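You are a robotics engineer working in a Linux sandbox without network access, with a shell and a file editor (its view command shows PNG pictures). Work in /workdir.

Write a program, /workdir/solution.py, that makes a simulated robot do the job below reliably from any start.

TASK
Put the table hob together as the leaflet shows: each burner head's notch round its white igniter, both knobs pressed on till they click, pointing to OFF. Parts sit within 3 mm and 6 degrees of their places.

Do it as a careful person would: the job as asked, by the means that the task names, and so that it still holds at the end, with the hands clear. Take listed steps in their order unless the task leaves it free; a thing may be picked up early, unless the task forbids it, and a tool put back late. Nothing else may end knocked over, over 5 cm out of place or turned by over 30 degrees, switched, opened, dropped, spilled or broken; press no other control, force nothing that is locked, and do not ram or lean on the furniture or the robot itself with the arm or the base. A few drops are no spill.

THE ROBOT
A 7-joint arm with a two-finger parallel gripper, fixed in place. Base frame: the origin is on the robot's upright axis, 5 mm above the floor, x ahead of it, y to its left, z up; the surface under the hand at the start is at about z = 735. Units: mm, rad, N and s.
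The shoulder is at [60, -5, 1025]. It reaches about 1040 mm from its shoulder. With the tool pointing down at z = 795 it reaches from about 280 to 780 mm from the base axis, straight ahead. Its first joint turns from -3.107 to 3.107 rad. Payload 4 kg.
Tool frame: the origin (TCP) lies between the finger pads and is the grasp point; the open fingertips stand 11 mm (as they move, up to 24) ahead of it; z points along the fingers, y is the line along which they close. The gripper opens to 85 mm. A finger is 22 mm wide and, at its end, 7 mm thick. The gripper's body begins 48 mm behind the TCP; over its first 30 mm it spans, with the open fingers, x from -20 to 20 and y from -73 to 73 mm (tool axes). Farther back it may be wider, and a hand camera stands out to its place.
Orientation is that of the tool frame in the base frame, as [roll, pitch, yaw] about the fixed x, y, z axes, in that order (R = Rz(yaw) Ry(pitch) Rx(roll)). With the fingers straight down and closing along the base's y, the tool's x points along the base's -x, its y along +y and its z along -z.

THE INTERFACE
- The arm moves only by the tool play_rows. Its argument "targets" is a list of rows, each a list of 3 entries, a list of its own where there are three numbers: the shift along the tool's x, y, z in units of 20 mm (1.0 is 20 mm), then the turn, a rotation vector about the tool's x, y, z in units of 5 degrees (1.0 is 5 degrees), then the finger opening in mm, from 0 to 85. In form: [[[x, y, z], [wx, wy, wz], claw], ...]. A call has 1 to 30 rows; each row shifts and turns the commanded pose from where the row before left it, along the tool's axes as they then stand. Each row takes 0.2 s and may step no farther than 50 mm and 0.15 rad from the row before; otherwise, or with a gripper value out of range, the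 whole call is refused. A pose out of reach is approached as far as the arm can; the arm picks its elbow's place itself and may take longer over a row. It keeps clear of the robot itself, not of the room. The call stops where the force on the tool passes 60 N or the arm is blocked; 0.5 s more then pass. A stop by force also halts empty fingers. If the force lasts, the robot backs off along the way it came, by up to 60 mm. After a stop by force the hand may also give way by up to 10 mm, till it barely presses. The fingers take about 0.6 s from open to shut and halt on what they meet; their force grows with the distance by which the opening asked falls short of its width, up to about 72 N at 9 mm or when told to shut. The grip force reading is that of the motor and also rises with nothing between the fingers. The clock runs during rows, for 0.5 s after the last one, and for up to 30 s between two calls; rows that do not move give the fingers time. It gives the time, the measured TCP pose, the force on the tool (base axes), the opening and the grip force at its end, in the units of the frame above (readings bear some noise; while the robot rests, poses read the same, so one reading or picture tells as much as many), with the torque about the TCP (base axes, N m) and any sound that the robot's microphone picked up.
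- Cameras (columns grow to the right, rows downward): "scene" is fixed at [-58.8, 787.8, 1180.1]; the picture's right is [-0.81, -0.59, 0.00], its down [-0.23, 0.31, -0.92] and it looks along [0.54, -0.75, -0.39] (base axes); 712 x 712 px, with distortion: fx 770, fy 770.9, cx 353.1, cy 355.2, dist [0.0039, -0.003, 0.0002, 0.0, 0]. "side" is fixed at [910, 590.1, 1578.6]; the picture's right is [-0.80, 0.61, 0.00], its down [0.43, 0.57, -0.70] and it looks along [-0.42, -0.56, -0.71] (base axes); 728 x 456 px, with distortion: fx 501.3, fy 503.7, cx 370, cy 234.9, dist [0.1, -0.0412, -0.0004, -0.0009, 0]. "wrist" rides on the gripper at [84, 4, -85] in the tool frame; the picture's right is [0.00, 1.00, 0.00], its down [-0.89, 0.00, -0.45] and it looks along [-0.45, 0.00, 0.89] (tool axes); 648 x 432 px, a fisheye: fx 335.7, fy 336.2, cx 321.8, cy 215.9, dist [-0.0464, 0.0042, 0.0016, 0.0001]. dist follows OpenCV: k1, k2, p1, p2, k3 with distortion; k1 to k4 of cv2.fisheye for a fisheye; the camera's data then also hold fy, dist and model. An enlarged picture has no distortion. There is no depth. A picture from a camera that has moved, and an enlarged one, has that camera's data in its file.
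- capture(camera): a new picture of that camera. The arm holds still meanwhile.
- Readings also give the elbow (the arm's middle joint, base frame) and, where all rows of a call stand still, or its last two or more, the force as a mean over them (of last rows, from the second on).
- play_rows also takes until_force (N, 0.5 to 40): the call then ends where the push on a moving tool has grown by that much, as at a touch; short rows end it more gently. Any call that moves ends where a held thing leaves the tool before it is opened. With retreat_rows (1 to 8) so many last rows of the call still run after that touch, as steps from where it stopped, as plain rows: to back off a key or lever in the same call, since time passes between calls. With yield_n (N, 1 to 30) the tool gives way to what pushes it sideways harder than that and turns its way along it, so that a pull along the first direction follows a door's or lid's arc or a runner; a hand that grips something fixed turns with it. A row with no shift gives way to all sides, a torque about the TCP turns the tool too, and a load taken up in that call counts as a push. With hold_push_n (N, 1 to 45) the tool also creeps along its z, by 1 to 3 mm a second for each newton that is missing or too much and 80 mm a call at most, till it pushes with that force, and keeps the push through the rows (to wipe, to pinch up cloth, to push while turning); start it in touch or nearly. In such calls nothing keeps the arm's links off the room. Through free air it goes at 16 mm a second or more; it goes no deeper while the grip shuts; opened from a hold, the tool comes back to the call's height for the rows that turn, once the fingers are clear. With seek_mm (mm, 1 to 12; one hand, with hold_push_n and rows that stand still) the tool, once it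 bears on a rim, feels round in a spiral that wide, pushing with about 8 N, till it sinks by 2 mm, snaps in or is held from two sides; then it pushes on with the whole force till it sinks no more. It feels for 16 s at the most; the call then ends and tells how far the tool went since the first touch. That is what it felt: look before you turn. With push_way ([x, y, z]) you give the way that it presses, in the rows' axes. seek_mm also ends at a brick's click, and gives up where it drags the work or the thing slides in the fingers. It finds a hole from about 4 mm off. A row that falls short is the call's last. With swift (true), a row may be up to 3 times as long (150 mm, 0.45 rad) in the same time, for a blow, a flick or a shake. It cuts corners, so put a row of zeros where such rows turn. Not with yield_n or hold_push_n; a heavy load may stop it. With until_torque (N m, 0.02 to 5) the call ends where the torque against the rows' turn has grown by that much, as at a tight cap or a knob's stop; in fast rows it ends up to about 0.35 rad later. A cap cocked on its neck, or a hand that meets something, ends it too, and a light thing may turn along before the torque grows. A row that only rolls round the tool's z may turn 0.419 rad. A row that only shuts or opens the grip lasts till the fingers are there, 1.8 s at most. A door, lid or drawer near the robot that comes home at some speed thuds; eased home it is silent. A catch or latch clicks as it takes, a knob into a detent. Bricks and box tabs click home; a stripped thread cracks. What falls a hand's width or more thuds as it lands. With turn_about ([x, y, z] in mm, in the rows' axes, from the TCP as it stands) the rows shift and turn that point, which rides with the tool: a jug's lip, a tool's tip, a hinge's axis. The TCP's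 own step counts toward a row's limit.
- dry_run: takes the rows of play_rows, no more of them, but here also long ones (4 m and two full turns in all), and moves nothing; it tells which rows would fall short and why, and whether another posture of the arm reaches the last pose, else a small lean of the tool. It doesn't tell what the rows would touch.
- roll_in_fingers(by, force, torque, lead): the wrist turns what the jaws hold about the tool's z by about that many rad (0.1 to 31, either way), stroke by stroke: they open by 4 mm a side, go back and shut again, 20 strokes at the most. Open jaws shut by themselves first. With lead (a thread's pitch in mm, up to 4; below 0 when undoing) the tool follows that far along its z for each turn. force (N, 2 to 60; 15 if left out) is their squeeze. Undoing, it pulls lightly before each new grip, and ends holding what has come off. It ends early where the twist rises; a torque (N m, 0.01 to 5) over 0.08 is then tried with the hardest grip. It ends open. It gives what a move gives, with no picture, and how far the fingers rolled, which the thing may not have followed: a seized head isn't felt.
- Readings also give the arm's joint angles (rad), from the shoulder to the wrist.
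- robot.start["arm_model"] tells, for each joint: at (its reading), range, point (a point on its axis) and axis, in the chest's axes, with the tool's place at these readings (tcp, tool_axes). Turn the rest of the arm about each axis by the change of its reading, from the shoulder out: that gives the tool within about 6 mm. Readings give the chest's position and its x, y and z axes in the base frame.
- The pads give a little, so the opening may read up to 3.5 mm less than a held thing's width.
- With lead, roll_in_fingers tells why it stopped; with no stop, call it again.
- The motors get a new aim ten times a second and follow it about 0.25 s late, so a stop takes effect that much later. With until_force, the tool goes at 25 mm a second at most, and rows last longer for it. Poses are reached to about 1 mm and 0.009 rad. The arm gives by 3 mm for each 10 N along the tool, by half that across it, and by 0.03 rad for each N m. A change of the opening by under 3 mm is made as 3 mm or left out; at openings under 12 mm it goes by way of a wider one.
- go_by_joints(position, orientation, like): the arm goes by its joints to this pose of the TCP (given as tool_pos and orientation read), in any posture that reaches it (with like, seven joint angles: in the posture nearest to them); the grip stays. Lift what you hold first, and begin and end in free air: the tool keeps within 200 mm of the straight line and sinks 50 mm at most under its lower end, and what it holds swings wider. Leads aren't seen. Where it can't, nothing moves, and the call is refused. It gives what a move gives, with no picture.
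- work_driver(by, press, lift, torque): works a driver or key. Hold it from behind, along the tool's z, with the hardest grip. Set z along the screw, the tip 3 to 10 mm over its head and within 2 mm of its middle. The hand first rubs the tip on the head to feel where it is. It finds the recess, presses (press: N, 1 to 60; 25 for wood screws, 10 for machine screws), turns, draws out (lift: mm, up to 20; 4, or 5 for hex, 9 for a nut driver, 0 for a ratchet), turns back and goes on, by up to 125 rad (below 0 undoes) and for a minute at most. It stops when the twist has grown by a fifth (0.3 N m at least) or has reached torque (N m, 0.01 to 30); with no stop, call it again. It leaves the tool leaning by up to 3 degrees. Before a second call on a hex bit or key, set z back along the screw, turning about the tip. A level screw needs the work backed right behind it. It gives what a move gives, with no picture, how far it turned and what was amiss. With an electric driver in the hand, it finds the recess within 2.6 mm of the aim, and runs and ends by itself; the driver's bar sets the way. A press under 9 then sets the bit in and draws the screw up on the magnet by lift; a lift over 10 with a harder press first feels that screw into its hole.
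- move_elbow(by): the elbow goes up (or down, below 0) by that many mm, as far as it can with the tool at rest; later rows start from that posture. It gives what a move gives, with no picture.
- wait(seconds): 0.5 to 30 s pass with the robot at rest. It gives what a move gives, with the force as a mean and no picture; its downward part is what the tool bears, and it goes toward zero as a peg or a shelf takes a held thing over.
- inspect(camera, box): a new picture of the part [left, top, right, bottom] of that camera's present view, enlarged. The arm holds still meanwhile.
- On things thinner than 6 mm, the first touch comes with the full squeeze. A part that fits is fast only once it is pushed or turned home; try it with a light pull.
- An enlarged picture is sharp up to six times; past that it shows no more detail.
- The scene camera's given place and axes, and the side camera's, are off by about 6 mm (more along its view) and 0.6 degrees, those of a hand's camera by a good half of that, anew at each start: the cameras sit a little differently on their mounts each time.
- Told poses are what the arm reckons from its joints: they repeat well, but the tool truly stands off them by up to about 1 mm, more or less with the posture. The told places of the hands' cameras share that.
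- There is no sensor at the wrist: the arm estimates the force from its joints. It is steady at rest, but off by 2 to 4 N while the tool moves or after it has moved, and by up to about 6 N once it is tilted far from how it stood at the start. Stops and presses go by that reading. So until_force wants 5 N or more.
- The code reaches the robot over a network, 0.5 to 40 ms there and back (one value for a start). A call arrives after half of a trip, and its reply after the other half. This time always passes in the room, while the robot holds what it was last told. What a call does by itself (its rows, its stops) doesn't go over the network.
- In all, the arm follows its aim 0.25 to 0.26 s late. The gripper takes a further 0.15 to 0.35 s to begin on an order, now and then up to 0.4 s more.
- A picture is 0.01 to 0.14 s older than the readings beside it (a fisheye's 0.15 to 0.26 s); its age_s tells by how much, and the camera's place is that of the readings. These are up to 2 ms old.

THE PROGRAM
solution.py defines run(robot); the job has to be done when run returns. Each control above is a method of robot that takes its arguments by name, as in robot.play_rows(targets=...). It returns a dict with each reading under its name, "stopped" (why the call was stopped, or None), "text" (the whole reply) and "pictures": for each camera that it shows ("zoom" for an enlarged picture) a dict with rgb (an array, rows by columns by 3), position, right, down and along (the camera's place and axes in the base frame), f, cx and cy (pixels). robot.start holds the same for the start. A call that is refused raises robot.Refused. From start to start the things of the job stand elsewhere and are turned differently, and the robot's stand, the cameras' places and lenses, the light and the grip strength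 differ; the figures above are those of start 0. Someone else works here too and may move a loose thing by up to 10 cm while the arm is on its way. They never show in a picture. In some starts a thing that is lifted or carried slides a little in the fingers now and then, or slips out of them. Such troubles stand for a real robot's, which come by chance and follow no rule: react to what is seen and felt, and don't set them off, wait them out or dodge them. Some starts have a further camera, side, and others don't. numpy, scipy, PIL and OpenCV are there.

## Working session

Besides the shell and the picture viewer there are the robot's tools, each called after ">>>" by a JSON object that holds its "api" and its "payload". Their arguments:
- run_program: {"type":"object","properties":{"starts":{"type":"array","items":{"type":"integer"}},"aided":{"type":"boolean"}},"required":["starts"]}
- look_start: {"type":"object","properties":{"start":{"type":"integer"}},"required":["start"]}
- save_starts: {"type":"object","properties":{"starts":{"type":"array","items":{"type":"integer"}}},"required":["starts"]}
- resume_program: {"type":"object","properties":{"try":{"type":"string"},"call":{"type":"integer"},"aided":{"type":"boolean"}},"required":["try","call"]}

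Start 0 reads:
time_s: 0.0
tool_pos: [384.7, 177.9, 1038.4]
orientation: [-3.142, 0.003, 3.141]
ft_force: [0.0, 0.0, 0.0]
wrist_torque: [0.0, 0.0, 0.0]
width: 85.2
finger_force: 0.1
joint angles: [0.016, 0.209, -0.588, 1.689, 0.122, 1.278, 2.512]
elbow: [144.1, -5.2, 1437.0]
chest position: [0.0, -0.1, 1024.9]
chest axes: [[1.0, 0.0004, 0.0], [-0.0004, 1.0, 0.0], [0.0, 0.0, 1.0]]
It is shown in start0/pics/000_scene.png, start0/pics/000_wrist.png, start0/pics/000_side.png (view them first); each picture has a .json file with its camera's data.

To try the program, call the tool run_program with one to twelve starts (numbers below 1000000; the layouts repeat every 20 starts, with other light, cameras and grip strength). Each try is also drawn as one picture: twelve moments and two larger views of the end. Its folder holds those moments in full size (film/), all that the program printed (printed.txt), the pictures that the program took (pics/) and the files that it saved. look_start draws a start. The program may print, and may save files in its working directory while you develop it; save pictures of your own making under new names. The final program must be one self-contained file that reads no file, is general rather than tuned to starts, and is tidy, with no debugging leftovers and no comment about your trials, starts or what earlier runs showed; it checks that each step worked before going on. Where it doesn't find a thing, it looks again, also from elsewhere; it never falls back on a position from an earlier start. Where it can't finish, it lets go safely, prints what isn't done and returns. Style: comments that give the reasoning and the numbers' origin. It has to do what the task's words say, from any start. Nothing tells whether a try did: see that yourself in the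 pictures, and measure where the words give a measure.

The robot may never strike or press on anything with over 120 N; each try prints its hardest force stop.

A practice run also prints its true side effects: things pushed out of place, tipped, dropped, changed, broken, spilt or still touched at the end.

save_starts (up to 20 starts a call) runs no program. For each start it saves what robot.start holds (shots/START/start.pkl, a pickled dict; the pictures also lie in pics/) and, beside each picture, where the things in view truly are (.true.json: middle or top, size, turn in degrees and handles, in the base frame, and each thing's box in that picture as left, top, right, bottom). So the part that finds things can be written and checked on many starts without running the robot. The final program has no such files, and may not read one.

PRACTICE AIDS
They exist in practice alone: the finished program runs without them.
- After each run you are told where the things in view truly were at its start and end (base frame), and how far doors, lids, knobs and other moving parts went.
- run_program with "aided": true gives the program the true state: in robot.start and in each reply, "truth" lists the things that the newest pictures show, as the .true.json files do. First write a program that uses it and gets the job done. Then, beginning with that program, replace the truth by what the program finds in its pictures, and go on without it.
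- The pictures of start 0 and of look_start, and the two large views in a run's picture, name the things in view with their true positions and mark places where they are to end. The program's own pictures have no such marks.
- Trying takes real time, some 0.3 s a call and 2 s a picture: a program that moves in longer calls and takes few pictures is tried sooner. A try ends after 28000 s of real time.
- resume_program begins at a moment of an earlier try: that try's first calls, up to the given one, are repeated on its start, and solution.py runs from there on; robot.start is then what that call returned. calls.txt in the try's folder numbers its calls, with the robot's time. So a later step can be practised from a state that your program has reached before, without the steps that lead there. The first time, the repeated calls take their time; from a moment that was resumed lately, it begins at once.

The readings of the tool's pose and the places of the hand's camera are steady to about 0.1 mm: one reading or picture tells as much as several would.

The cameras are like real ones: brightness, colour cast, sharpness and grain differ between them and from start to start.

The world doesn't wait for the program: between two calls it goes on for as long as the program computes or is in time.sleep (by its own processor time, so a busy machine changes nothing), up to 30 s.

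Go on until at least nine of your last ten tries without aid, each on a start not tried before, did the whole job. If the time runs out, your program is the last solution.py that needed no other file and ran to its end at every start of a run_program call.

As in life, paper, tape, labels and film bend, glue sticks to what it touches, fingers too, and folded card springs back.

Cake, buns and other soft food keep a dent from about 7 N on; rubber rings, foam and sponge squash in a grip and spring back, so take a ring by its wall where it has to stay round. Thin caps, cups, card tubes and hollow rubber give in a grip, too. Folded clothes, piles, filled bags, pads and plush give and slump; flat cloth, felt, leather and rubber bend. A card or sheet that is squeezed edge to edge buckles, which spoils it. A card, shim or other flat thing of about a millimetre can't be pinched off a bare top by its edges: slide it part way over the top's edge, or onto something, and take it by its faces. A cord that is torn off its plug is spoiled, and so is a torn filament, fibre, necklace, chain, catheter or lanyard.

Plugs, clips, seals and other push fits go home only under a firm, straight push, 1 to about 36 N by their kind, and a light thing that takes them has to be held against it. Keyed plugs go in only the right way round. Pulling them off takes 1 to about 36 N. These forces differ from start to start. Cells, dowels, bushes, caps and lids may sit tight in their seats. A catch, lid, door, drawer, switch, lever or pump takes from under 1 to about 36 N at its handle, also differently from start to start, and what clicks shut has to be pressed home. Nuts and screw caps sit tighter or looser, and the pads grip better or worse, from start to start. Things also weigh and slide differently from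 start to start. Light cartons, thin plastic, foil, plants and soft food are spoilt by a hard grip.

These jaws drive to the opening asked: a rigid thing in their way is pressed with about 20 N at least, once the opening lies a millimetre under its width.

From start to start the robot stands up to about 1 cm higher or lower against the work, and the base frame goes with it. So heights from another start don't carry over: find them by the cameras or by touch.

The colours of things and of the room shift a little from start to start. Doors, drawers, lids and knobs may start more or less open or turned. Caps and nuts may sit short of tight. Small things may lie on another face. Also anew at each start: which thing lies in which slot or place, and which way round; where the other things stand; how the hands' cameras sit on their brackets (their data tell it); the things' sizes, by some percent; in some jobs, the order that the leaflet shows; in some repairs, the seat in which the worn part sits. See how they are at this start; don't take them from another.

```bash
cd /workdir; ls -laR . | head -50; cat start0/pics/*.json; nproc; free -g; python3 -c "import cv2, scipy, numpy; print(cv2.__version__, scipy.__version__, numpy.__version__)"
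```

```text
.:
total 16
drwxr-xr-x  4 agent agent 4096 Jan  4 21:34 .
drwxr-xr-x 22 root  root  4096 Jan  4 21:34 ..
drwxr-xr-x  2 agent agent 4096 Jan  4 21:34 pics
drwxr-xr-x  3 agent agent 4096 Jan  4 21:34 start0

./pics:
total 8
drwxr-xr-x 2 agent agent 4096 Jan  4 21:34 .
drwxr-xr-x 4 agent agent 4096 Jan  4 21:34 ..

./start0:
total 12
drwxr-xr-x 3 agent agent 4096 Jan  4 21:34 .
drwxr-xr-x 4 agent agent 4096 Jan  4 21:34 ..
drwxr-xr-x 2 agent agent 4096 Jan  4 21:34 pics

./start0/pics:
total 1556
drwxr-xr-x 2 agent agent   4096 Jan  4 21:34 .
drwxr-xr-x 3 agent agent   4096 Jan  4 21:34 ..
-rw-r--r-- 1 agent agent    271 Jan  1  1970 000_scene.json
-rw-r--r-- 1 agent agent 648052 Jan  1  1970 000_scene.png
-rw-r--r-- 1 agent agent    271 Jan  1  1970 000_side.json
-rw-r--r-- 1 agent agent 526623 Jan  1  1970 000_side.png
-rw-r--r-- 1 agent agent    270 Jan  1  1970 000_wrist.json
-rw-r--r-- 1 agent agent 391001 Jan  1  1970 000_wrist.png
{"position": [-58.8, 787.8, 1180.1], "right": [-0.8098, -0.5867, 0.0], "down": [-0.2277, 0.3143, -0.9216], "along": [0.5407, -0.7463, -0.3881], "f": 770.0, "cx": 353.1, "cy": 355.2, "fy": 770.9, "dist": [0.0039, -0.003, 0.0002, 0.0, 0], "model": "radial", "age_s": 0.045}{"position": [910.0, 590.1, 1578.6], "right": [-0.7961, 0.6052, 0.0], "down": [0.4321, 0.5684, -0.7001], "along": [-0.4237, -0.5574, -0.714], "f": 501.3, "cx": 370.0, "cy": 234.9, "fy": 503.7, "dist": [0.1, -0.0412, -0.0004, -0.0009, 0], "model": "radial", "age_s": 0.03}{"position": [300.9, 181.6, 1124.6], "right": [-0.002, 1.0, -0.0046], "down": [0.8921, 0.0038, 0.4518], "along": [0.4518, -0.0032, -0.8921], "f": 335.7, "cx": 321.8, "cy": 215.9, "fy": 336.2, "dist": [-0.0464, 0.0042, 0.0016, 0.0001], "model": "fisheye", "age_s": 0.205}2
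               total        used        free      shared  buff/cache   available
Mem:               3           0           3           0           0           3
Swap:              0           0           0
4.12.0 1.16.1 2.3.5
```

View /workdir/start0/pics/000_scene.png

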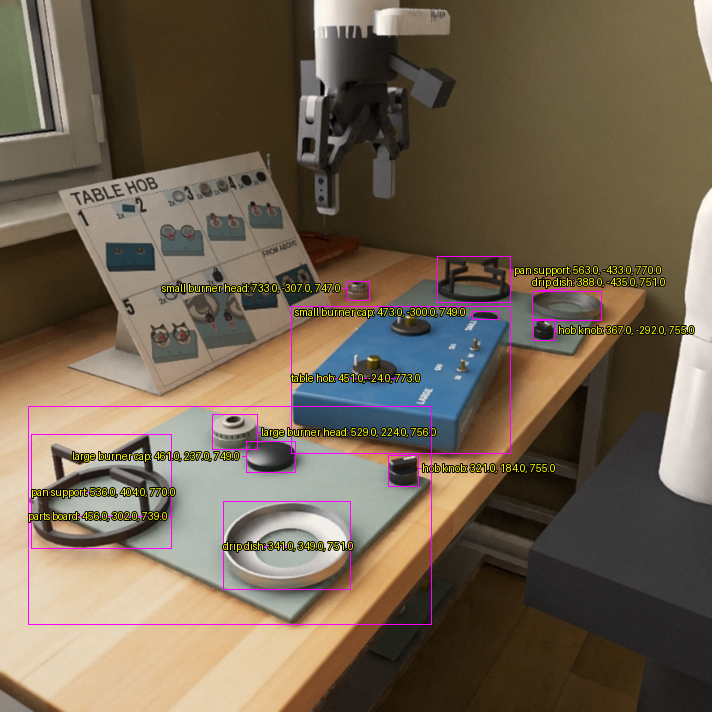

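View /workdir/start0/pics/000_wrist.png

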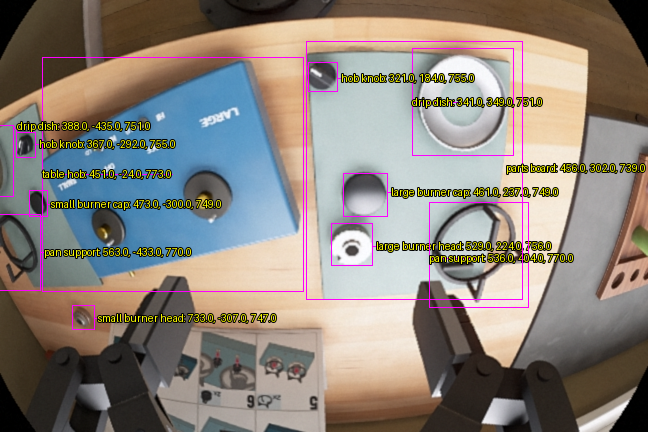

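View /workdir/start0/pics/000_side.png

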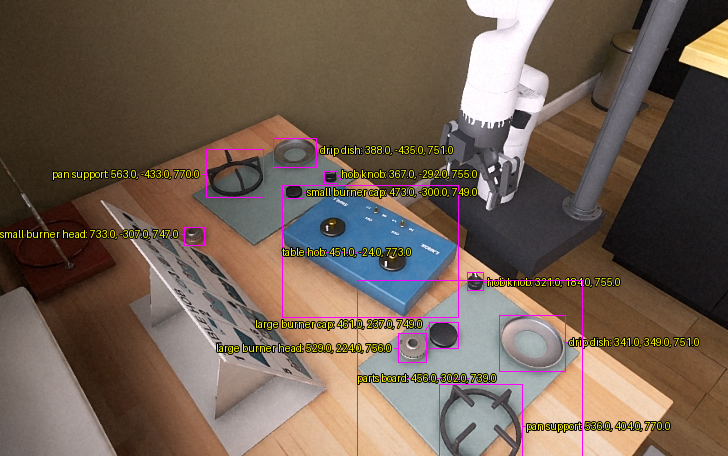

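>>> {"api": "save_starts", "payload": {"starts": [0,1,2,3,4,5,6,7,8,9,10,11,12,13,14,15,16,17,18,19]}}

```text
shots/0: start.pkl, pics/000_scene.true.json, pics/000_wrist.true.json, pics/000_side.true.json
shots/1: start.pkl, pics/000_scene.true.json, pics/000_wrist.true.json, pics/000_side.true.json
shots/2: start.pkl, pics/000_scene.true.json, pics/000_wrist.true.json, pics/000_side.true.json
shots/3: start.pkl, pics/000_scene.true.json, pics/000_wrist.true.json, pics/000_side.true.json
shots/4: start.pkl, pics/000_scene.true.json, pics/000_wrist.true.json, pics/000_side.true.json
shots/5: start.pkl, pics/000_scene.true.json, pics/000_wrist.true.json, pics/000_side.true.json
shots/6: start.pkl, pics/000_scene.true.json, pics/000_wrist.true.json, pics/000_side.true.json
shots/7: start.pkl, pics/000_scene.true.json, pics/000_wrist.true.json, pics/000_side.true.json
shots/8: start.pkl, pics/000_scene.true.json, pics/000_wrist.true.json, pics/000_side.true.json
shots/9: start.pkl, pics/000_scene.true.json, pics/000_wrist.true.json, pics/000_side.true.json
shots/10: start.pkl, pics/000_scene.true.json, pics/000_wrist.true.json, pics/000_side.true.json
shots/11: start.pkl, pics/000_scene.true.json, pics/000_wrist.true.json, pics/000_side.true.json
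shots/12: start.pkl, pics/000_scene.true.json, pics/000_wrist.true.json, pics/000_side.true.json
shots/13: start.pkl, pics/000_scene.true.json, pics/000_wrist.true.json, pics/000_side.true.json
shots/14: start.pkl, pics/000_scene.true.json, pics/000_wrist.true.json, pics/000_side.true.json
shots/15: start.pkl, pics/000_scene.true.json, pics/000_wrist.true.json, pics/000_side.true.json
shots/16: start.pkl, pics/000_scene.true.json, pics/000_wrist.true.json, pics/000_side.true.json
shots/17: start.pkl, pics/000_scene.true.json, pics/000_wrist.true.json, pics/000_side.true.json
shots/18: start.pkl, pics/000_scene.true.json, pics/000_wrist.true.json, pics/000_side.true.json
shots/19: start.pkl, pics/000_scene.true.json, pics/000_wrist.true.json, pics/000_side.true.json
```

```bash
cd /workdir; ls -R shots | head -40; cat shots/0/pics/*scene*.true.json; python3 -c "
import pickle
d=pickle.load(open('shots/0/start.pkl','rb'))
for k,v in d.items():
    if k!='pictures': print(k,v)
for k,v in d['pictures'].items():
    print(k,{a:(b if a!='rgb' else b.shape) for a,b in v.items()})
"
```

```text
shots:
0
1
10
11
12
13
14
15
16
17
18
19
2
3
4
5
6
7
8
9

shots/0:
pics
start.pkl

shots/0/pics:
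000_scene.json
000_scene.png
000_scene.true.json
000_side.json
000_side.png
000_side.true.json
000_wrist.json
000_wrist.png
000_wrist.true.json

shots/1:
pics
start.pkl
{"time_s": 0.0, "things": [{"name": "table hob", "centre": [451.0, -24.0, 773.0], "size": [333.0, 222.0, 75.0], "yaw": -74.0, "tilt": 0, "foot_top_z": [735.0, 810.0], "box": [291, 306, 510, 453]}, {"name": "drip dish", "centre": [341.0, 349.0, 751.0], "size": [113.0, 113.0, 14.0], "yaw": 176.0, "tilt": 0, "foot_top_z": [744.0, 757.0], "box": [223, 501, 350, 589]}, {"name": "large burner head", "centre": [529.0, 224.0, 756.0], "size": [50.0, 50.0, 25.0], "yaw": -141.0, "tilt": 0, "foot_top_z": [744.0, 768.0], "box": [212, 414, 257, 449]}, {"name": "large burner cap", "centre": [461.0, 237.0, 749.0], "size": [54.0, 54.0, 11.0], "yaw": 108.0, "tilt": 0, "foot_top_z": [744.0, 754.0], "box": [246, 441, 295, 472]}, {"name": "pan support", "centre": [536.0, 404.0, 770.0], "size": [130.0, 130.0, 53.0], "yaw": -132.0, "tilt": 0, "foot_top_z": [744.0, 796.0], "box": [31, 434, 171, 548]}, {"name": "drip dish", "centre": [388.0, -435.0, 751.0], "size": [113.0, 113.0, 14.0], "yaw": 163.0, "tilt": 0, "foot_top_z": [744.0, 757.0], "box": [532, 291, 601, 320]}, {"name": "small burner head", "centre": [733.0, -307.0, 747.0], "size": [39.0, 39.0, 25.0], "yaw": -117.0, "tilt": 0, "foot_top_z": [735.0, 760.0], "box": [347, 281, 369, 300]}, {"name": "small burner cap", "centre": [473.0, -300.0, 749.0], "size": [43.0, 43.0, 11.0], "yaw": 91.0, "tilt": 0, "foot_top_z": [744.0, 754.0], "box": [472, 311, 498, 319]}, {"name": "pan support", "centre": [563.0, -433.0, 770.0], "size": [130.0, 130.0, 53.0], "yaw": 125.0, "tilt": 0, "foot_top_z": [744.0, 796.0], "box": [437, 256, 510, 302]}, {"name": "hob knob", "centre": [321.0, 184.0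, 755.0], "size": [29.0, 31.0, 23.0], "yaw": 147.0, "tilt": 0, "foot_top_z": [744.0, 767.0], "box": [388, 455, 418, 486]}, {"name": "hob knob", "centre": [367.0, -292.0, 755.0], "size": [29.0, 31.0, 23.0], "yaw": 54.0, "tilt": 0, "foot_top_z": [744.0, 767.0], "box": [533, 319, 554, 340]}, {"name": "parts board", "centre": [456.0, 302.0, 739.0], "size": [249.0, 339.0, 8.0], "yaw": -86.0, "tilt": 0, "foot_top_z": [735.0, 744.0], "box": [28, 406, 431, 624]}]}stopped None
text time_s: 0.0
tool_pos: [384.7, 177.9, 1038.4]
orientation: [-3.142, 0.003, 3.141]
ft_force: [0.0, 0.0, 0.0]
wrist_torque: [0.0, 0.0, 0.0]
width: 85.2
finger_force: 0.1
joint angles: [0.016, 0.209, -0.588, 1.689, 0.122, 1.278, 2.512]
elbow: [144.1, -5.2, 1437.0]
chest position: [0.0, -0.1, 1024.9]
chest axes: [[1.0, 0.0004, 0.0], [-0.0004, 1.0, 0.0], [0.0, 0.0, 1.0]]
time_s 0.0
tool_pos [384.7, 177.9, 1038.4]
orientation [-3.142, 0.003, 3.141]
ft_force [0.0, 0.0, 0.0]
wrist_torque [0.0, 0.0, 0.0]
width 85.2
finger_force 0.1
joint angles [0.016, 0.209, -0.588, 1.689, 0.122, 1.278, 2.512]
elbow [144.1, -5.2, 1437.0]
chest position [0.0, -0.1, 1024.9]
chest axes [[1.0, 0.0004, 0.0], [-0.0004, 1.0, 0.0], [0.0, 0.0, 1.0]]
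arm_model {'at': [0.01588, 0.20909, -0.5887, 1.68861, 0.122, 1.27741, 2.51101], 'range': [[-3.05433, 3.05433], [-2.19911, 2.19911], [-3.05433, 3.05433], [0.03491, 2.53073], [-3.05433, 3.05433], [-2.04204, 2.04204], [-3.05433, 3.05433]], 'point': [[60.0, 0.0, -128.4], [60.1, -5.4, 0.0], [103.9, -11.1, 205.8], [144.0, -5.1, 412.3], [301.9, 117.6, 353.3], [383.9, 177.5, 323.0], [384.3, 177.7, 155.5]], 'axis': [[0.0, 0.0, 1.0], [-0.0158, 0.9999, 0.0], [-0.2076, -0.0033, -0.9782], [-0.5562, 0.823, 0.1153], [-0.7747, -0.5637, 0.2865], [-0.5887, 0.8084, -0.0014], [-0.0031, -0.0005, 1.0]], 'slides': [False, False, False, False, False, False, False], 'tcp': [384.7, 177.8, 13.5], 'tool_axes': [[-1.0, 0.0011, -0.0031], [0.0011, 1.0, 0.0005], [0.0031, 0.0005, -1.0]]}
scene {'position': array([ -58.8,  787.8, 1180.1]), 'right': array([-0.8098, -0.5867,  0.    ]), 'down': array([-0.2277,  0.3143, -0.9216]), 'along': array([ 0.5407, -0.7463, -0.3881]), 'f': 770.0, 'cx': 353.1, 'cy': 355.2, 'fy': 770.9, 'dist': array([ 0.0039, -0.003 ,  0.0002,  0.    ,  0.    ]), 'model': 'radial', 'age_s': 0.045, 'rgb': (712, 712, 3)}
wrist {'position': array([ 300.9,  181.6, 1124.6]), 'right': array([-0.002 ,  1.    , -0.0046]), 'down': array([0.8921, 0.0038, 0.4518]), 'along': array([ 0.4518, -0.0032, -0.8921]), 'f': 335.7, 'cx': 321.8, 'cy': 215.9, 'fy': 336.2, 'dist': array([-0.0464,  0.0042,  0.0016,  0.0001]), 'model': 'fisheye', 'age_s': 0.205, 'rgb': (432, 648, 3)}
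side {'position': array([ 910. ,  590.1, 1578.6]), 'right': array([-0.7961,  0.6052,  0.    ]), 'down': array([ 0.4321,  0.5684, -0.7001]), 'along': array([-0.4237, -0.5574, -0.714 ]), 'f': 501.3, 'cx': 370.0, 'cy': 234.9, 'fy': 503.7, 'dist': array([ 0.1   , -0.0412, -0.0004, -0.0009,  0.    ]), 'model': 'radial', 'age_s': 0.03, 'rgb': (456, 728, 3)}
```

```bash
cd /workdir; cat > /tmp/t.py <<'E'
import json,glob,pickle,numpy as np
from PIL import Image
for s in range(20):
    th={}
    for f in glob.glob(f'shots/{s}/pics/*.true.json'):
        for t in json.load(open(f))['things']:
            th[(t['name'],tuple(t['centre']))]=t
    d=pickle.load(open(f'shots/{s}/start.pkl','rb'))
    print('START',s,d['tool_pos'],d['orientation'],list(d['pictures']),d['pictures']['scene']['position'], d['pictures']['wrist']['rgb'].shape,d['pictures']['wrist']['f'])
    for k in sorted(th):
        t=th[k]; print('   ',t['name'],t['centre'],t['size'],t['yaw'],t['tilt'],t['foot_top_z'],{a:b for a,b in t.items() if a not in('name','centre','size','yaw','tilt','foot_top_z','box')} or '')
E
python3 /tmp/t.py | sed 's/\.0\b//g' | head -150
python3 - <<'E'
import pickle,numpy as np,cv2
for cam in ['scene','wrist']:
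  for b in range(2):
    ims=[]
    for s in range(b*10,b*10+10):
        d=pickle.load(open(f'/workdir/shots/{s}/start.pkl','rb'))
        im=d['pictures'][cam]['rgb'][:,:,::-1]
        im=cv2.resize(im,(480,480 if cam=='scene' else 320),interpolation=cv2.INTER_AREA); cv2.putText(im,str(s),(5,25),0,1,(0,255,255),2);ims.append(im)
    ims+= [ims[0]*0]*2
    cv2.imwrite(f'/workdir/pics/all_{cam}{b}.jpg',np.vstack([np.hstack(ims[i*4:i*4+4]) for i in range(3)]))
E
```

```text
START 0 [384.7, 177.9, 1038.4] [-3.142, 0.003, 3.141] ['scene', 'wrist', 'side'] [ -58.8  787.8 1180.1] (432, 648, 3) 335.7
    drip dish [341, 349, 751] [113, 113, 14] 176 0 [744, 757] 
    drip dish [388, -435, 751] [113, 113, 14] 163 0 [744, 757] 
    hob knob [321, 184, 755] [29, 31, 23] 147 0 [744, 767] 
    hob knob [367, -292, 755] [29, 31, 23] 54 0 [744, 767] 
    large burner cap [461, 237, 749] [54, 54, 11] 108 0 [744, 754] 
    large burner head [529, 224, 756] [50, 50, 25] -141 0 [744, 768] 
    pan support [536, 404, 770] [130, 130, 53] -132 0 [744, 796] 
    pan support [563, -433, 770] [130, 130, 53] 125 0 [744, 796] 
    parts board [456, 302, 739] [249, 339, 8] -86 0 [735, 744] 
    small burner cap [473, -300, 749] [43, 43, 11] 91 0 [744, 754] 
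    small burner head [733, -307, 747] [39, 39, 25] -117 0 [735, 760] 
    table hob [451, -24, 773] [333, 222, 75] -74 0 [735, 810] 
START 1 [250.1, 384, 1031.5] [3.142, 0, -3.14] ['scene', 'wrist', 'side'] [-851.1  392.6 1218.1] (432, 648, 3) 329.9
    drip dish [118, 489, 756] [130, 130, 16] 164 0 [748, 764] 
    drip dish [721, -143, 756] [130, 130, 16] -161 0 [748, 764] 
    hob knob [192, 329, 761] [34, 35, 27] -173 0 [748, 775] 
    hob knob [648, 39, 761] [34, 35, 27] 76 0 [748, 775] 
    large burner cap [299, 431, 754] [62, 62, 12] -143 0 [748, 760] 
    large burner head [349, 540, 762] [58, 58, 28] -44 0 [748, 776] 
    pan support [254, 642, 776] [150, 150, 61] 75 4 [738, 814] 
    pan support [792, 15, 778] [150, 150, 61] -165 0 [748, 809] 
    parts board [242, 473, 744] [245, 324, 8] -46 0 [740, 748] 
    small burner cap [546, -59, 754] [49, 49, 12] -162 0 [748, 760] 
    small burner head [696, 119, 762] [46, 46, 28] -61 0 [748, 776] 
    table hob [502, 255, 783] [386, 257, 87] -45 0 [740, 827] 
START 2 [98.1, 413.4, 1109.5] [3.14, -0.002, -3.14] ['scene', 'wrist', 'side'] [-355.7  832.5 1347.8] (432, 648, 3) 315.1
    drip dish [35, 542, 765] [120, 120, 15] 28 0 [757, 772] 
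    drip dish [670, -75, 765] [120, 120, 15] -123 0 [757, 772] 
    hob knob [174, 415, 770] [31, 33, 25] 168 0 [757, 782] 
    hob knob [609, 72, 770] [31, 33, 25] -12 0 [757, 782] 
    large burner cap [205, 477, 763] [57, 57, 11] 159 0 [757, 768] 
    large burner head [309, 565, 770] [53, 53, 26] 163 0 [757, 783] 
    pan support [211, 699, 783] [138, 138, 56] 62 5 [748, 818] 
    pan support [797, 78, 785] [138, 138, 56] -94 0 [757, 813] 
    parts board [173, 544, 753] [244, 299, 8] -53 0 [750, 757] 
    small burner cap [517, 21, 761] [45, 45, 11] -3 14 [747, 774] 
    small burner head [691, 229, 770] [42, 42, 26] -68 0 [757, 783] 
    table hob [426, 311, 790] [355, 237, 80] -53 0 [750, 830] 
START 3 [320.8, 328.3, 1057.6] [-3.14, 0, -3.14] ['scene', 'wrist', 'side'] [-573.3  839.4 1493.6] (432, 648, 3) 302.6
    drip dish [197, 371, 765] [119, 119, 15] -82 0 [758, 772] 
    drip dish [664, -240, 765] [119, 119, 15] 100 0 [758, 772] 
    hob knob [260, 201, 761] [31, 32, 25] 25 0 [749, 774] 
    hob knob [614, -147, 770] [31, 32, 25] -111 0 [758, 782] 
    large burner cap [355, 367, 763] [57, 57, 11] -108 0 [758, 769] 
    large burner head [443, 424, 770] [53, 53, 26] -6 0 [758, 783] 
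    pan support [303, 534, 785] [137, 137, 56] -102 0 [758, 813] 
    pan support [833, -106, 785] [137, 137, 56] -92 0 [758, 813] 
    parts board [317, 420, 753] [255, 292, 9] -48 0 [749, 758] 
    small burner cap [626, -97, 763] [45, 45, 11] 142 0 [758, 769] 
    small burner head [720, 7, 770] [42, 42, 26] -84 0 [758, 783] 
    table hob [498, 136, 788] [352, 235, 79] -48 0 [749, 828] 
START 4 [347.5, 332.1, 1012.2] [3.141, 0, -3.142] ['scene', 'wrist', 'side'] [-526.3  410.2 1261.5] (432, 648, 3) 329.6
    drip dish [117, 499, 757] [125, 125, 15] 30 0 [750, 765] 
    drip dish [741, -38, 757] [125, 125, 15] 148 0 [750, 765] 
    hob knob [191, 417, 763] [32, 34, 26] -10 0 [750, 776] 
    hob knob [565, 66, 763] [32, 34, 26] 157 0 [750, 776] 
    large burner cap [301, 511, 756] [60, 60, 12] 137 0 [750, 762] 
    large burner head [378, 612, 763] [56, 56, 27] -147 0 [750, 777] 
    pan support [197, 693, 779] [144, 144, 59] 45 0 [750, 808] 
    pan support [905, 84, 778] [144, 144, 59] 44 5 [740, 816] 
    parts board [238, 548, 746] [269, 336, 8] -38 0 [742, 750] 
    small burner cap [557, 9, 756] [47, 47, 12] -71 0 [750, 762] 
    small burner head [755, 133, 763] [44, 44, 27] -93 0 [750, 777] 
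    table hob [496, 302, 784] [370, 247, 83] -47 0 [742, 825] 
    table hob leaflet [699, 543, 873] [414, 190, 262] -43 0 [742, 1004] 
START 5 [447.2, 55.7, 1074] [3.14, 0, -3.141] ['scene', 'wrist', 'side'] [-334.5  778.5 1251.8] (432, 648, 3) 297.4
    drip dish [113, 493, 761] [122, 122, 15] -15 0 [753, 768] 
    drip dish [658, -191, 761] [122, 122, 15] 34 0 [753, 768] 
    hob knob [177, 364, 766] [32, 33, 25] -119 0 [753, 779] 
    hob knob [574, -152, 766] [32, 33, 25] -41 0 [753, 779] 
    large burner cap [295, 418, 759] [58, 58, 12] -2 0 [753, 765] 
    large burner head [391, 522, 767] [54, 54, 27] 20 0 [753, 780] 
    pan support [273, 645, 782] [141, 141, 57] -37 2 [750, 813] 
    pan support [757, -23, 782] [141, 141, 57] -18 0 [753, 811] 
    parts board [672, -28, 749] [253, 341, 8] -45 0 [745, 753] 
    small burner cap [576, 2, 759] [46, 46, 12] -40 0 [753, 765] 
    small burner head [723, 137, 767] [43, 43, 27] 69 0 [753, 780] 
    table hob [459, 218, 786] [362, 241, 81] -46 0 [745, 827] 
START 6 [297.8, -349.6, 1051.8] [-3.14, 0, 3.142] ['scene', 'wrist', 'side'] [ 112.   809.4 1326.3] (432, 648, 3) 326.3
    drip dish [386, -395, 762] [114, 114, 14] -52 0 [755, 769] 
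    drip dish [489, 349, 762] [114, 114, 14] 70 0 [755, 769] 
    hob knob [397, -291, 767] [29, 31, 24] 159 0 [755, 779] 
    hob knob [412, 255, 767] [29, 31, 24] -139 0 [755, 779] 
    large burner cap [554, 236, 760] [54, 54, 11] 4 0 [755, 766] 
    large burner head [688, 220, 767] [51, 51, 25] 158 0 [755, 780] 
    pan support [628, 367, 782] [131, 131, 53] -143 0 [755, 808] 
    pan support [646, -490, 779] [131, 131, 53] 75 5 [745, 813] 
    parts board [503, -372, 751] [248, 329, 8] -97 0 [747, 755] 
    small burner cap [532, -295, 760] [43, 43, 11] -164 0 [755, 766] 
    small burner head [600, -332, 767] [40, 40, 25] 147 0 [755, 780] 
    table hob [522, -24, 785] [337, 225, 76] -105 0 [747, 823] 
START 7 [103.6, 447.8, 1039.7] [3.142, 0, 3.14] ['scene', 'wrist', 'side'] [-863.7  528.2 1373.1] (432, 648, 3) 304.1
    drip dish [32, 544, 764] [117, 117, 14] 97 7 [748, 780] 
    drip dish [697, -55, 765] [117, 117, 14] -179 0 [757, 772] 
    hob knob [170, 434, 770] [30, 32, 24] -62 0 [757, 782] 
    hob knob [785, 37, 770] [30, 32, 24] 84 0 [757, 782] 
    large burner cap [288, 509, 763] [56, 56, 11] -131 0 [757, 768] 
    large burner head [322, 608, 770] [52, 52, 25] -103 0 [757, 783] 
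    pan support [213, 655, 785] [135, 135, 55] 164 0 [757, 812] 
    pan support [850, 123, 783] [135, 135, 55] 112 5 [748, 817] 
    parts board [206, 567, 754] [243, 320, 8] -42 0 [750, 757] 
    small burner cap [529, 29, 763] [44, 44, 11] 109 0 [757, 768] 
    small burner head [697, 257, 770] [41, 41, 25] 19 0 [757, 783] 
    table hob [442, 319, 789] [346, 230, 78] -40 0 [750, 827] 
START 8 [513.2, -0.8, 997.1] [3.142, 0, 3.142] ['scene', 'wrist', 'side'] [-623.1  908.9 1150.5] (432, 648, 3) 309.3
    drip dish [184, 508, 745] [117, 117, 14] -149 0 [738, 753] 
    drip dish [706, -286, 745] [117, 117, 14] -87 0 [738, 753] 
    hob knob [240, 306, 750] [30, 32, 24] 10 0 [738, 762] 
    hob knob [573, -132, 750] [30, 32, 24] -118 0 [738, 762] 
    large burner cap [299, 362, 744] [56, 56, 11] 33 0 [738, 749] 
    large burner head [509, 460, 743] [52, 52, 25] -160 0 [730, 756] 
    pan support [356, 599, 764] [135, 135, 55] -167 5 [729, 798] 
    pan support [871, -124, 764] [135, 135, 55] -122 6 [727, 801] 
    parts board [723, -147, 734] [239, 292, 8] -54 0 [730, 738] 
    small burner cap [592, -199, 744] [44, 44, 11] -39 0 [738, 749] 
    small burner head [766, -34, 751] [41, 41, 25] 92 0 [738, 764] 
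    table hob [505, 105, 769] [346, 231, 78] -57 0 [730, 808] 
START 9 [416.9, 193.5, 1037.6] [-3.14, 0, 3.14] ['scene', 'wrist', 'side'] [-379.7  413.1 1313.3] (432, 648, 3) 303.3
    drip dish [220, 370, 747] [126, 126, 16] 178 0 [739, 755] 
    drip dish [654, -339, 747] [126, 126, 16] -18 0 [739, 755] 
    hob knob [255, 218, 752] [33, 34, 26] 2 0 [739, 765] 
    hob knob [610, -137, 752] [33, 34, 26] 174 0 [739, 765] 
    large burner cap [363, 318, 745] [60, 60, 12] -86 0 [739, 751] 
    large burner head [472, 390, 753] [56, 56, 27] 68 0 [739, 766] 
    pan support [385, 545, 766] [145, 145, 59] -170 5 [730, 803] 
    pan support [821, -205, 769] [145, 145, 59] -179 0 [739, 798] 
    parts board [333, 385, 735] [256, 326, 8] -59 0 [731, 739] 
    small burner cap [577, -216, 745] [48, 48, 12] 47 0 [739, 751] 
    small burner head [758, -83, 753] [44, 44, 27] 34 0 [739, 766] 
    table hob [544, 108, 773] [373, 249, 84] -62 0 [731, 815] 
START 10 [438.1, 139.9, 1067.8] [-3.141, 0, 3.14] ['scene', 'wrist', 'side'] [-534.8  900.  1483.1] (432, 648, 3) 294
    drip dish [234, 580, 754] [118, 118, 15] 96 0 [746, 761] 
    drip dish [588, -220, 754] [118, 118, 15] 130 0 [746, 761] 
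    hob knob [287, 435, 759] [30, 32, 24] -36 0 [746, 771] 
    hob knob [585, -16, 759] [30, 32, 24] 20 0 [746, 771] 
    large burner cap [366, 446, 752] [56, 56, 11] 22 0 [746, 757] 
    large burner head [466, 463, 759] [52, 52, 26] 18 0 [746, 772] 
    pan support [462, 679, 771] [136, 136, 55] 47 4 [737, 805] 
    pan support [788, -64, 774] [136, 136, 55] 100 0 [746, 801] 
    small burner cap [522, -73, 752] [45, 45, 11] 155 0 [746, 757] 
    small burner head [753, 78, 759] [41, 41, 26] -141 0 [746, 772] 
    table hob [538, 225, 778] [349, 232, 78] -63 0 [738, 817] 
START 11 [422.9, 179.6, 1092.1] [-3.142, 0, 3.141] ['scene', 'wrist', 'side'] [-593.   825.6 1426.3] (432, 648, 3) 310.3
    drip dish [267, 426, 746] [112, 112, 14] 157 0 [739, 753] 
    drip dish [522, -348, 746] [112, 112, 14] 49 0 [739, 753] 
    hob knob [306, 290, 751] [29, 30, 23] -41 0 [739, 762] 
    hob knob [434, -212, 751] [29, 30, 23] 97 0 [739, 762] 
    large burner cap [421, 311, 744] [54, 54, 11] -55 0 [739, 749] 
    large burner head [538, 394, 751] [50, 50, 24] 152 0 [739, 763] 
```

View /workdir/pics/all_scene0.jpg

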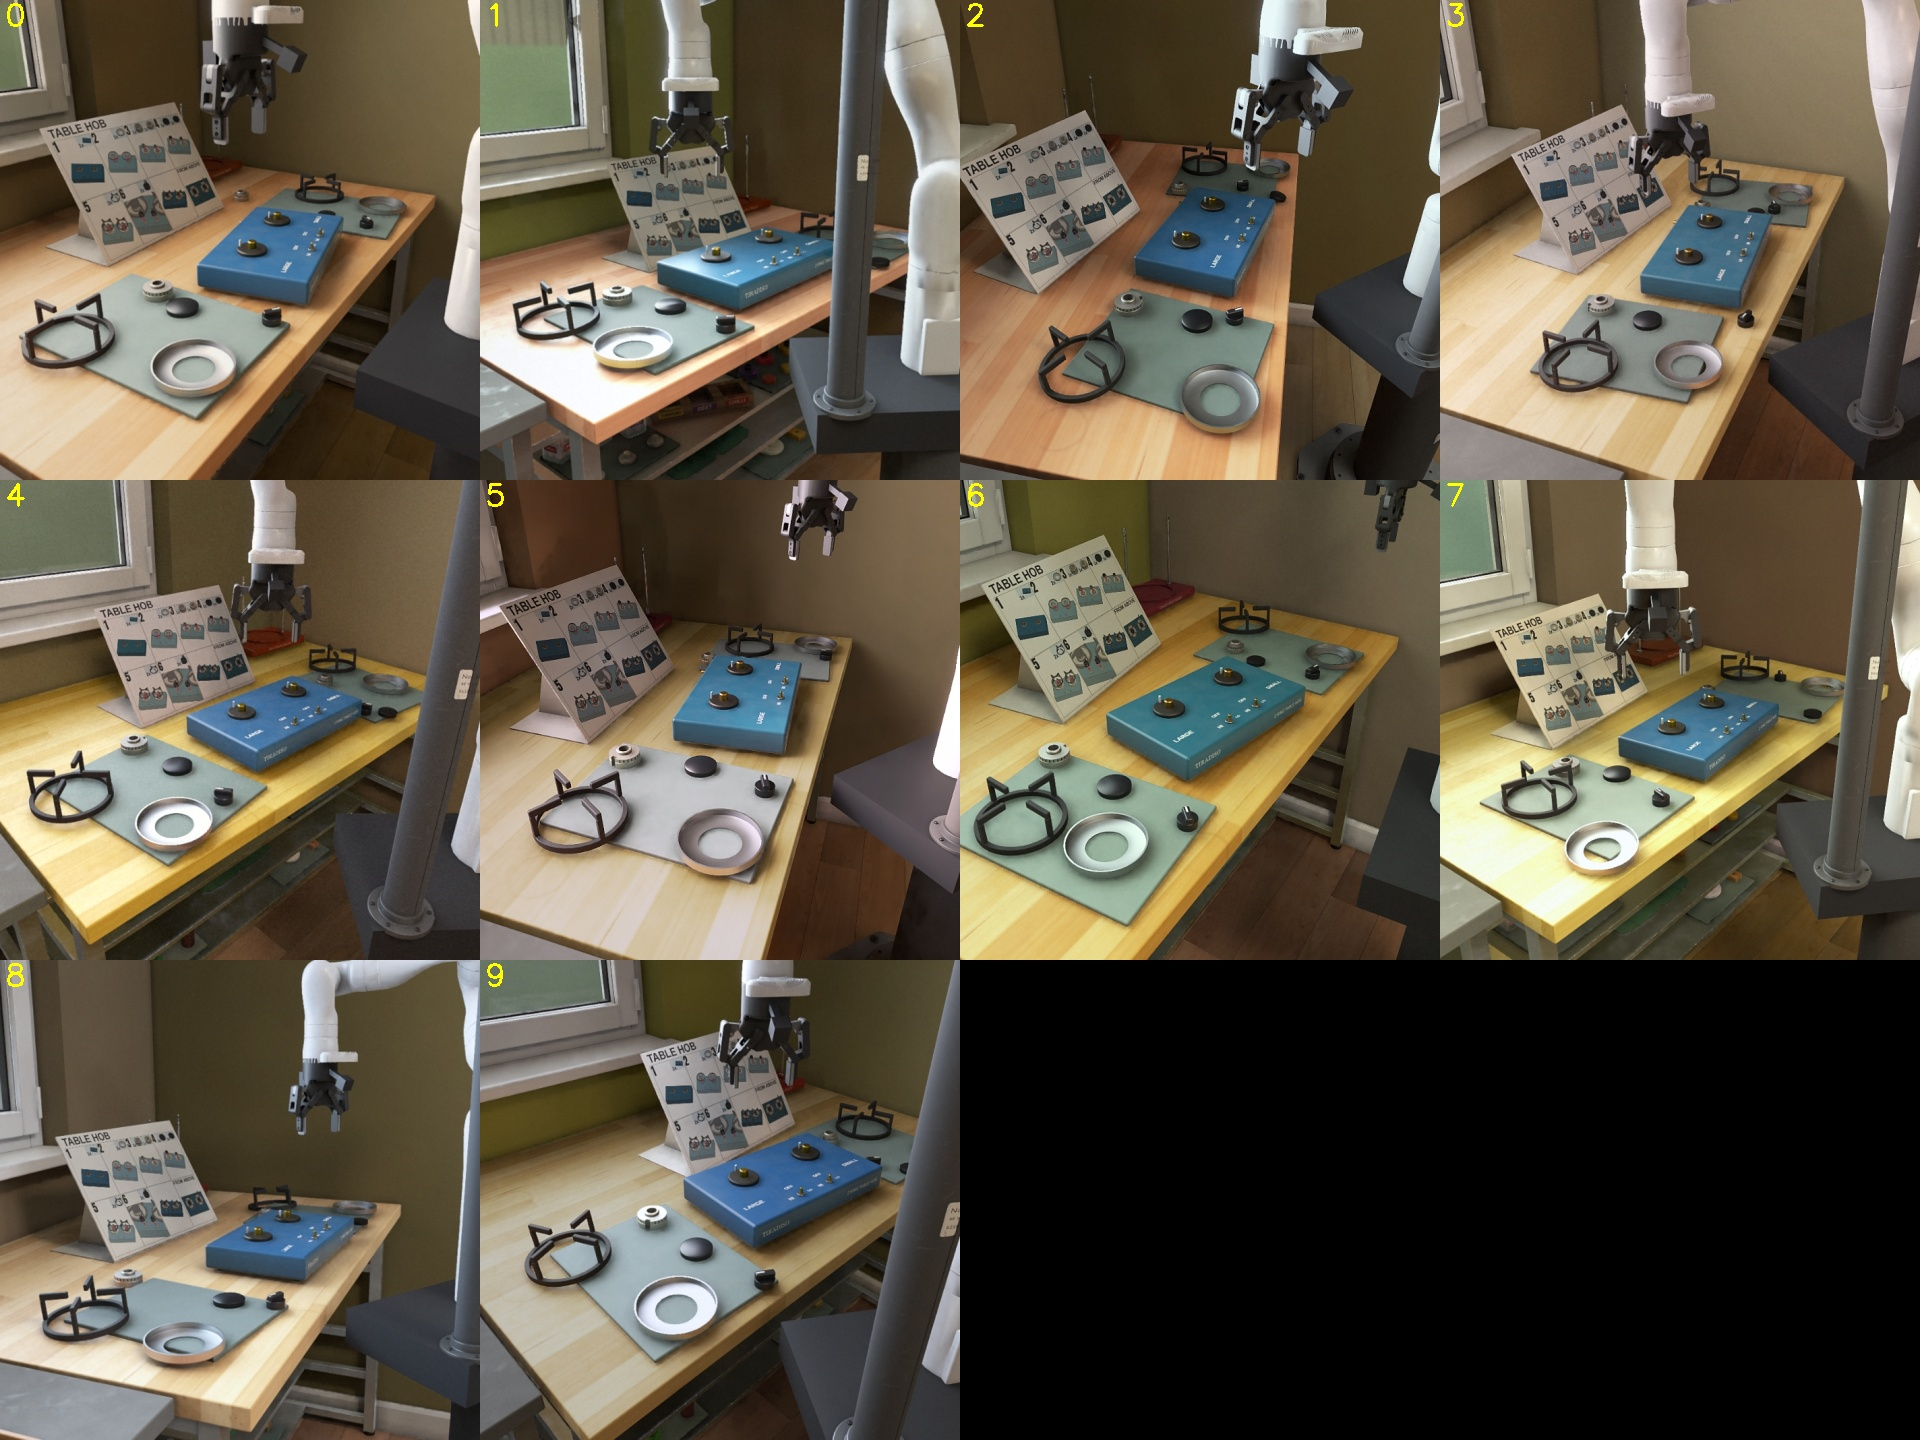

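```bash
cd /workdir; python3 /tmp/t.py | sed 's/\.0\b//g' | tail -n +151
```

```text
    pan support [440, 534, 765] [130, 130, 53] -7 6 [731, 799] 
    pan support [752, -250, 763] [130, 130, 53] -25 5 [730, 796] 
    parts board [385, 404, 735] [248, 307, 8] -63 0 [731, 739] 
    small burner cap [581, -110, 744] [42, 42, 11] 91 0 [739, 749] 
    small burner head [686, -112, 751] [39, 39, 24] -104 0 [739, 763] 
    table hob [441, 79, 769] [333, 222, 75] -64 0 [731, 806] 
START 12 [245.7, 388.6, 1009.9] [-3.141, 0, -3.141] ['scene', 'wrist', 'side'] [-577.8  602.6 1164. ] (432, 648, 3) 338.2
    drip dish [-15, 484, 753] [113, 113, 14] -174 0 [746, 760] 
    drip dish [653, -3, 753] [113, 113, 14] 124 0 [746, 760] 
    hob knob [71, 387, 758] [29, 31, 23] -119 0 [746, 769] 
    hob knob [549, 31, 758] [29, 31, 23] -105 0 [746, 769] 
    large burner cap [139, 483, 751] [54, 54, 11] 80 0 [746, 757] 
    large burner head [243, 623, 758] [50, 50, 25] 139 0 [746, 770] 
    pan support [80, 625, 772] [130, 130, 53] 118 0 [746, 799] 
    pan support [753, 156, 772] [130, 130, 53] -104 0 [746, 799] 
    parts board [83, 546, 742] [238, 320, 8] -28 0 [738, 746] 
    small burner cap [528, 134, 751] [43, 43, 11] -96 0 [746, 757] 
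    small burner head [650, 281, 758] [39, 39, 25] 178 0 [746, 770] 
    table hob [371, 295, 775] [334, 222, 75] -27 0 [738, 813] 
    table hob leaflet [575, 558, 868] [412, 189, 261] -36 0 [738, 998] 
START 13 [459.6, -9.1, 1029.7] [-3.141, 0, 3.142] ['scene', 'wrist', 'side'] [-271.9  741.4 1306.6] (432, 648, 3) 311.5
    drip dish [208, 454, 751] [123, 123, 15] -104 0 [744, 759] 
    drip dish [534, -276, 751] [123, 123, 15] -39 0 [744, 759] 
    hob knob [208, 307, 753] [32, 33, 26] -32 16 [734, 771] 
    hob knob [431, -142, 748] [32, 33, 26] 163 0 [736, 761] 
    large burner cap [344, 377, 749] [58, 58, 12] 55 0 [744, 755] 
    large burner head [455, 429, 757] [55, 55, 27] 70 0 [744, 770] 
    pan support [357, 596, 770] [141, 141, 57] 5 5 [735, 805] 
    pan support [691, -188, 772] [141, 141, 57] -154 0 [744, 801] 
    parts board [631, -170, 740] [242, 297, 8] -65 0 [736, 744] 
    small burner cap [533, -109, 749] [46, 46, 12] -100 0 [744, 755] 
    small burner head [709, 24, 749] [43, 43, 27] 128 0 [736, 762] 
    table hob [437, 136, 777] [363, 242, 82] -57 0 [736, 817] 
    table hob leaflet [765, 239, 863] [402, 184, 254] -57 0 [736, 990] 
START 14 [193.2, 385.1, 1095.9] [3.142, 0, 3.142] ['scene', 'wrist', 'side'] [-251.9 1281.6 1309.8] (432, 648, 3) 337.8
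    drip dish [188, 399, 752] [123, 123, 15] 79 0 [745, 760] 
    drip dish [616, -277, 752] [123, 123, 15] 100 0 [745, 760] 
    hob knob [243, 563, 758] [32, 33, 26] 114 0 [745, 770] 
    hob knob [481, -147, 758] [32, 33, 26] 25 0 [745, 770] 
    large burner cap [310, 377, 751] [59, 59, 12] -138 0 [745, 756] 
    large burner head [407, 421, 758] [55, 55, 27] -109 0 [745, 772] 
    pan support [368, 636, 771] [142, 142, 58] 82 4 [735, 807] 
    pan support [801, -102, 774] [142, 142, 58] -151 0 [745, 802] 
    parts board [279, 458, 741] [267, 329, 8] -57 0 [737, 745] 
    small burner cap [561, -127, 751] [46, 46, 12] -137 0 [745, 756] 
    small burner head [702, 44, 758] [43, 43, 27] 166 0 [745, 772] 
    table hob [477, 187, 778] [364, 242, 82] -56 0 [737, 818] 
START 15 [459.2, -29.1, 1065.9] [-3.14, 0.002, -3.141] ['scene', 'wrist', 'side'] [-684.7  905.3 1479.8] (432, 648, 3) 291.2
    drip dish [80, 466, 754] [116, 116, 14] -144 0 [747, 761] 
    drip dish [661, -135, 754] [116, 116, 14] 140 0 [747, 761] 
    hob knob [242, 385, 759] [30, 31, 24] -48 0 [747, 771] 
    hob knob [518, -43, 759] [30, 31, 24] -149 0 [747, 771] 
    large burner cap [277, 447, 753] [55, 55, 11] 58 0 [747, 758] 
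    large burner head [371, 522, 760] [52, 52, 25] 168 0 [747, 772] 
    pan support [219, 664, 774] [134, 134, 54] 82 0 [747, 801] 
    pan support [862, 45, 772] [134, 134, 54] -129 5 [737, 807] 
    parts board [675, 6, 743] [253, 337, 8] -53 0 [739, 747] 
    small burner cap [665, 59, 753] [44, 44, 11] 22 0 [747, 758] 
    small burner head [696, 158, 760] [41, 41, 25] -19 0 [747, 772] 
    table hob [459, 264, 778] [343, 229, 77] -48 0 [739, 816] 
START 16 [441.2, 128.7, 1109.6] [3.141, -0.002, -3.14] ['scene', 'wrist', 'side'] [  73.2   10.9 2225.3] (432, 648, 3) 322.1
    drip dish [337, -459, 759] [130, 130, 16] -57 0 [751, 767] 
    drip dish [417, 375, 759] [130, 130, 16] 78 0 [751, 767] 
    hob knob [323, 238, 764] [34, 35, 27] -77 0 [751, 778] 
    hob knob [402, -302, 764] [34, 35, 27] 11 0 [751, 778] 
    large burner cap [461, 224, 757] [62, 62, 12] 85 0 [751, 763] 
    large burner head [613, 249, 765] [58, 58, 28] -50 0 [751, 779] 
    pan support [567, -432, 781] [150, 150, 61] 14 0 [751, 812] 
    pan support [598, 400, 778] [150, 150, 61] 4 4 [740, 817] 
    parts board [460, 285, 746] [244, 318, 8] -92 0 [742, 751] 
    small burner cap [457, -305, 757] [49, 49, 12] -35 0 [751, 763] 
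    small burner head [598, -283, 765] [46, 46, 28] 97 0 [751, 779] 
    table hob [456, -58, 786] [386, 257, 87] -91 0 [742, 829] 
START 17 [417.3, 192.7, 1009.4] [3.141, 0, 3.141] ['scene', 'wrist', 'side'] [-550.1  714.4 1170.3] (432, 648, 3) 300
    drip dish [-44, 535, 753] [116, 116, 14] -19 0 [746, 760] 
    drip dish [671, -38, 753] [116, 116, 14] -128 0 [746, 760] 
    hob knob [119, 437, 758] [30, 31, 24] -81 0 [746, 770] 
    hob knob [561, 55, 758] [30, 31, 24] -151 0 [746, 770] 
    large burner cap [181, 535, 751] [55, 55, 11] 149 0 [746, 757] 
    large burner head [301, 646, 759] [51, 51, 25] 41 0 [746, 771] 
    pan support [97, 719, 773] [133, 133, 54] -140 0 [746, 800] 
    pan support [784, 248, 773] [133, 133, 54] -89 6 [735, 810] 
    parts board [650, 131, 742] [248, 339, 8] -35 0 [738, 746] 
    small burner cap [567, 196, 751] [44, 44, 11] 139 0 [746, 757] 
    small burner head [636, 279, 759] [40, 40, 25] -92 0 [746, 771] 
    table hob [357, 316, 777] [342, 228, 77] -46 0 [738, 815] 
START 18 [444.7, 312.1, 1053.1] [3.141, 0, 3.141] ['scene', 'wrist', 'side'] [-290.  1152.3 1493.1] (432, 648, 3) 335.4
    drip dish [332, 584, 744] [115, 115, 14] 158 6 [729, 760] 
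    drip dish [357, -380, 746] [115, 115, 14] 115 0 [739, 753] 
    hob knob [284, 283, 744] [30, 31, 24] 129 0 [732, 756] 
    hob knob [531, -158, 751] [30, 31, 24] 33 0 [739, 763] 
    large burner cap [403, 372, 744] [55, 55, 11] -33 0 [739, 750] 
    large burner head [654, 347, 744] [51, 51, 25] -1 0 [731, 757] 
    pan support [602, 517, 764] [133, 133, 54] 150 4 [730, 797] 
    pan support [643, -334, 763] [133, 133, 54] 25 4 [729, 797] 
    parts board [444, 434, 735] [249, 312, 7] -101 0 [731, 739] 
    small burner cap [443, -171, 744] [44, 44, 11] -74 0 [739, 750] 
    small burner head [690, -179, 744] [40, 40, 25] -178 0 [731, 757] 
    table hob [488, 90, 770] [342, 228, 77] -95 0 [732, 808] 
    table hob leaflet [746, 94, 858] [401, 184, 254] -83 0 [731, 985] 
START 19 [339.1, -316.5, 1044.6] [-3.141, 0, 3.142] ['scene', 'wrist', 'side'] [ 521.4  658.  1339.8] (432, 648, 3) 290
    drip dish [297, -673, 761] [122, 122, 15] 49 0 [753, 768] 
    drip dish [399, 165, 761] [122, 122, 15] -121 0 [753, 768] 
    hob knob [275, -532, 766] [32, 33, 25] -91 0 [753, 778] 
    hob knob [352, 80, 766] [32, 33, 25] 35 0 [753, 778] 
    large burner cap [477, 53, 759] [58, 58, 12] 68 0 [753, 765] 
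    large burner head [589, 17, 766] [54, 54, 27] -63 0 [753, 780] 
    pan support [550, -679, 780] [141, 141, 57] -71 5 [742, 818] 
    pan support [564, 128, 782] [141, 141, 57] -51 0 [753, 810] 
    parts board [411, -597, 749] [254, 323, 8] -92 0 [745, 753] 
    small burner cap [361, -514, 759] [46, 46, 12] 125 0 [753, 765] 
    small burner head [556, -499, 766] [43, 43, 27] 117 0 [753, 780] 
    table hob [423, -231, 786] [363, 242, 82] -100 0 [745, 827] 
```

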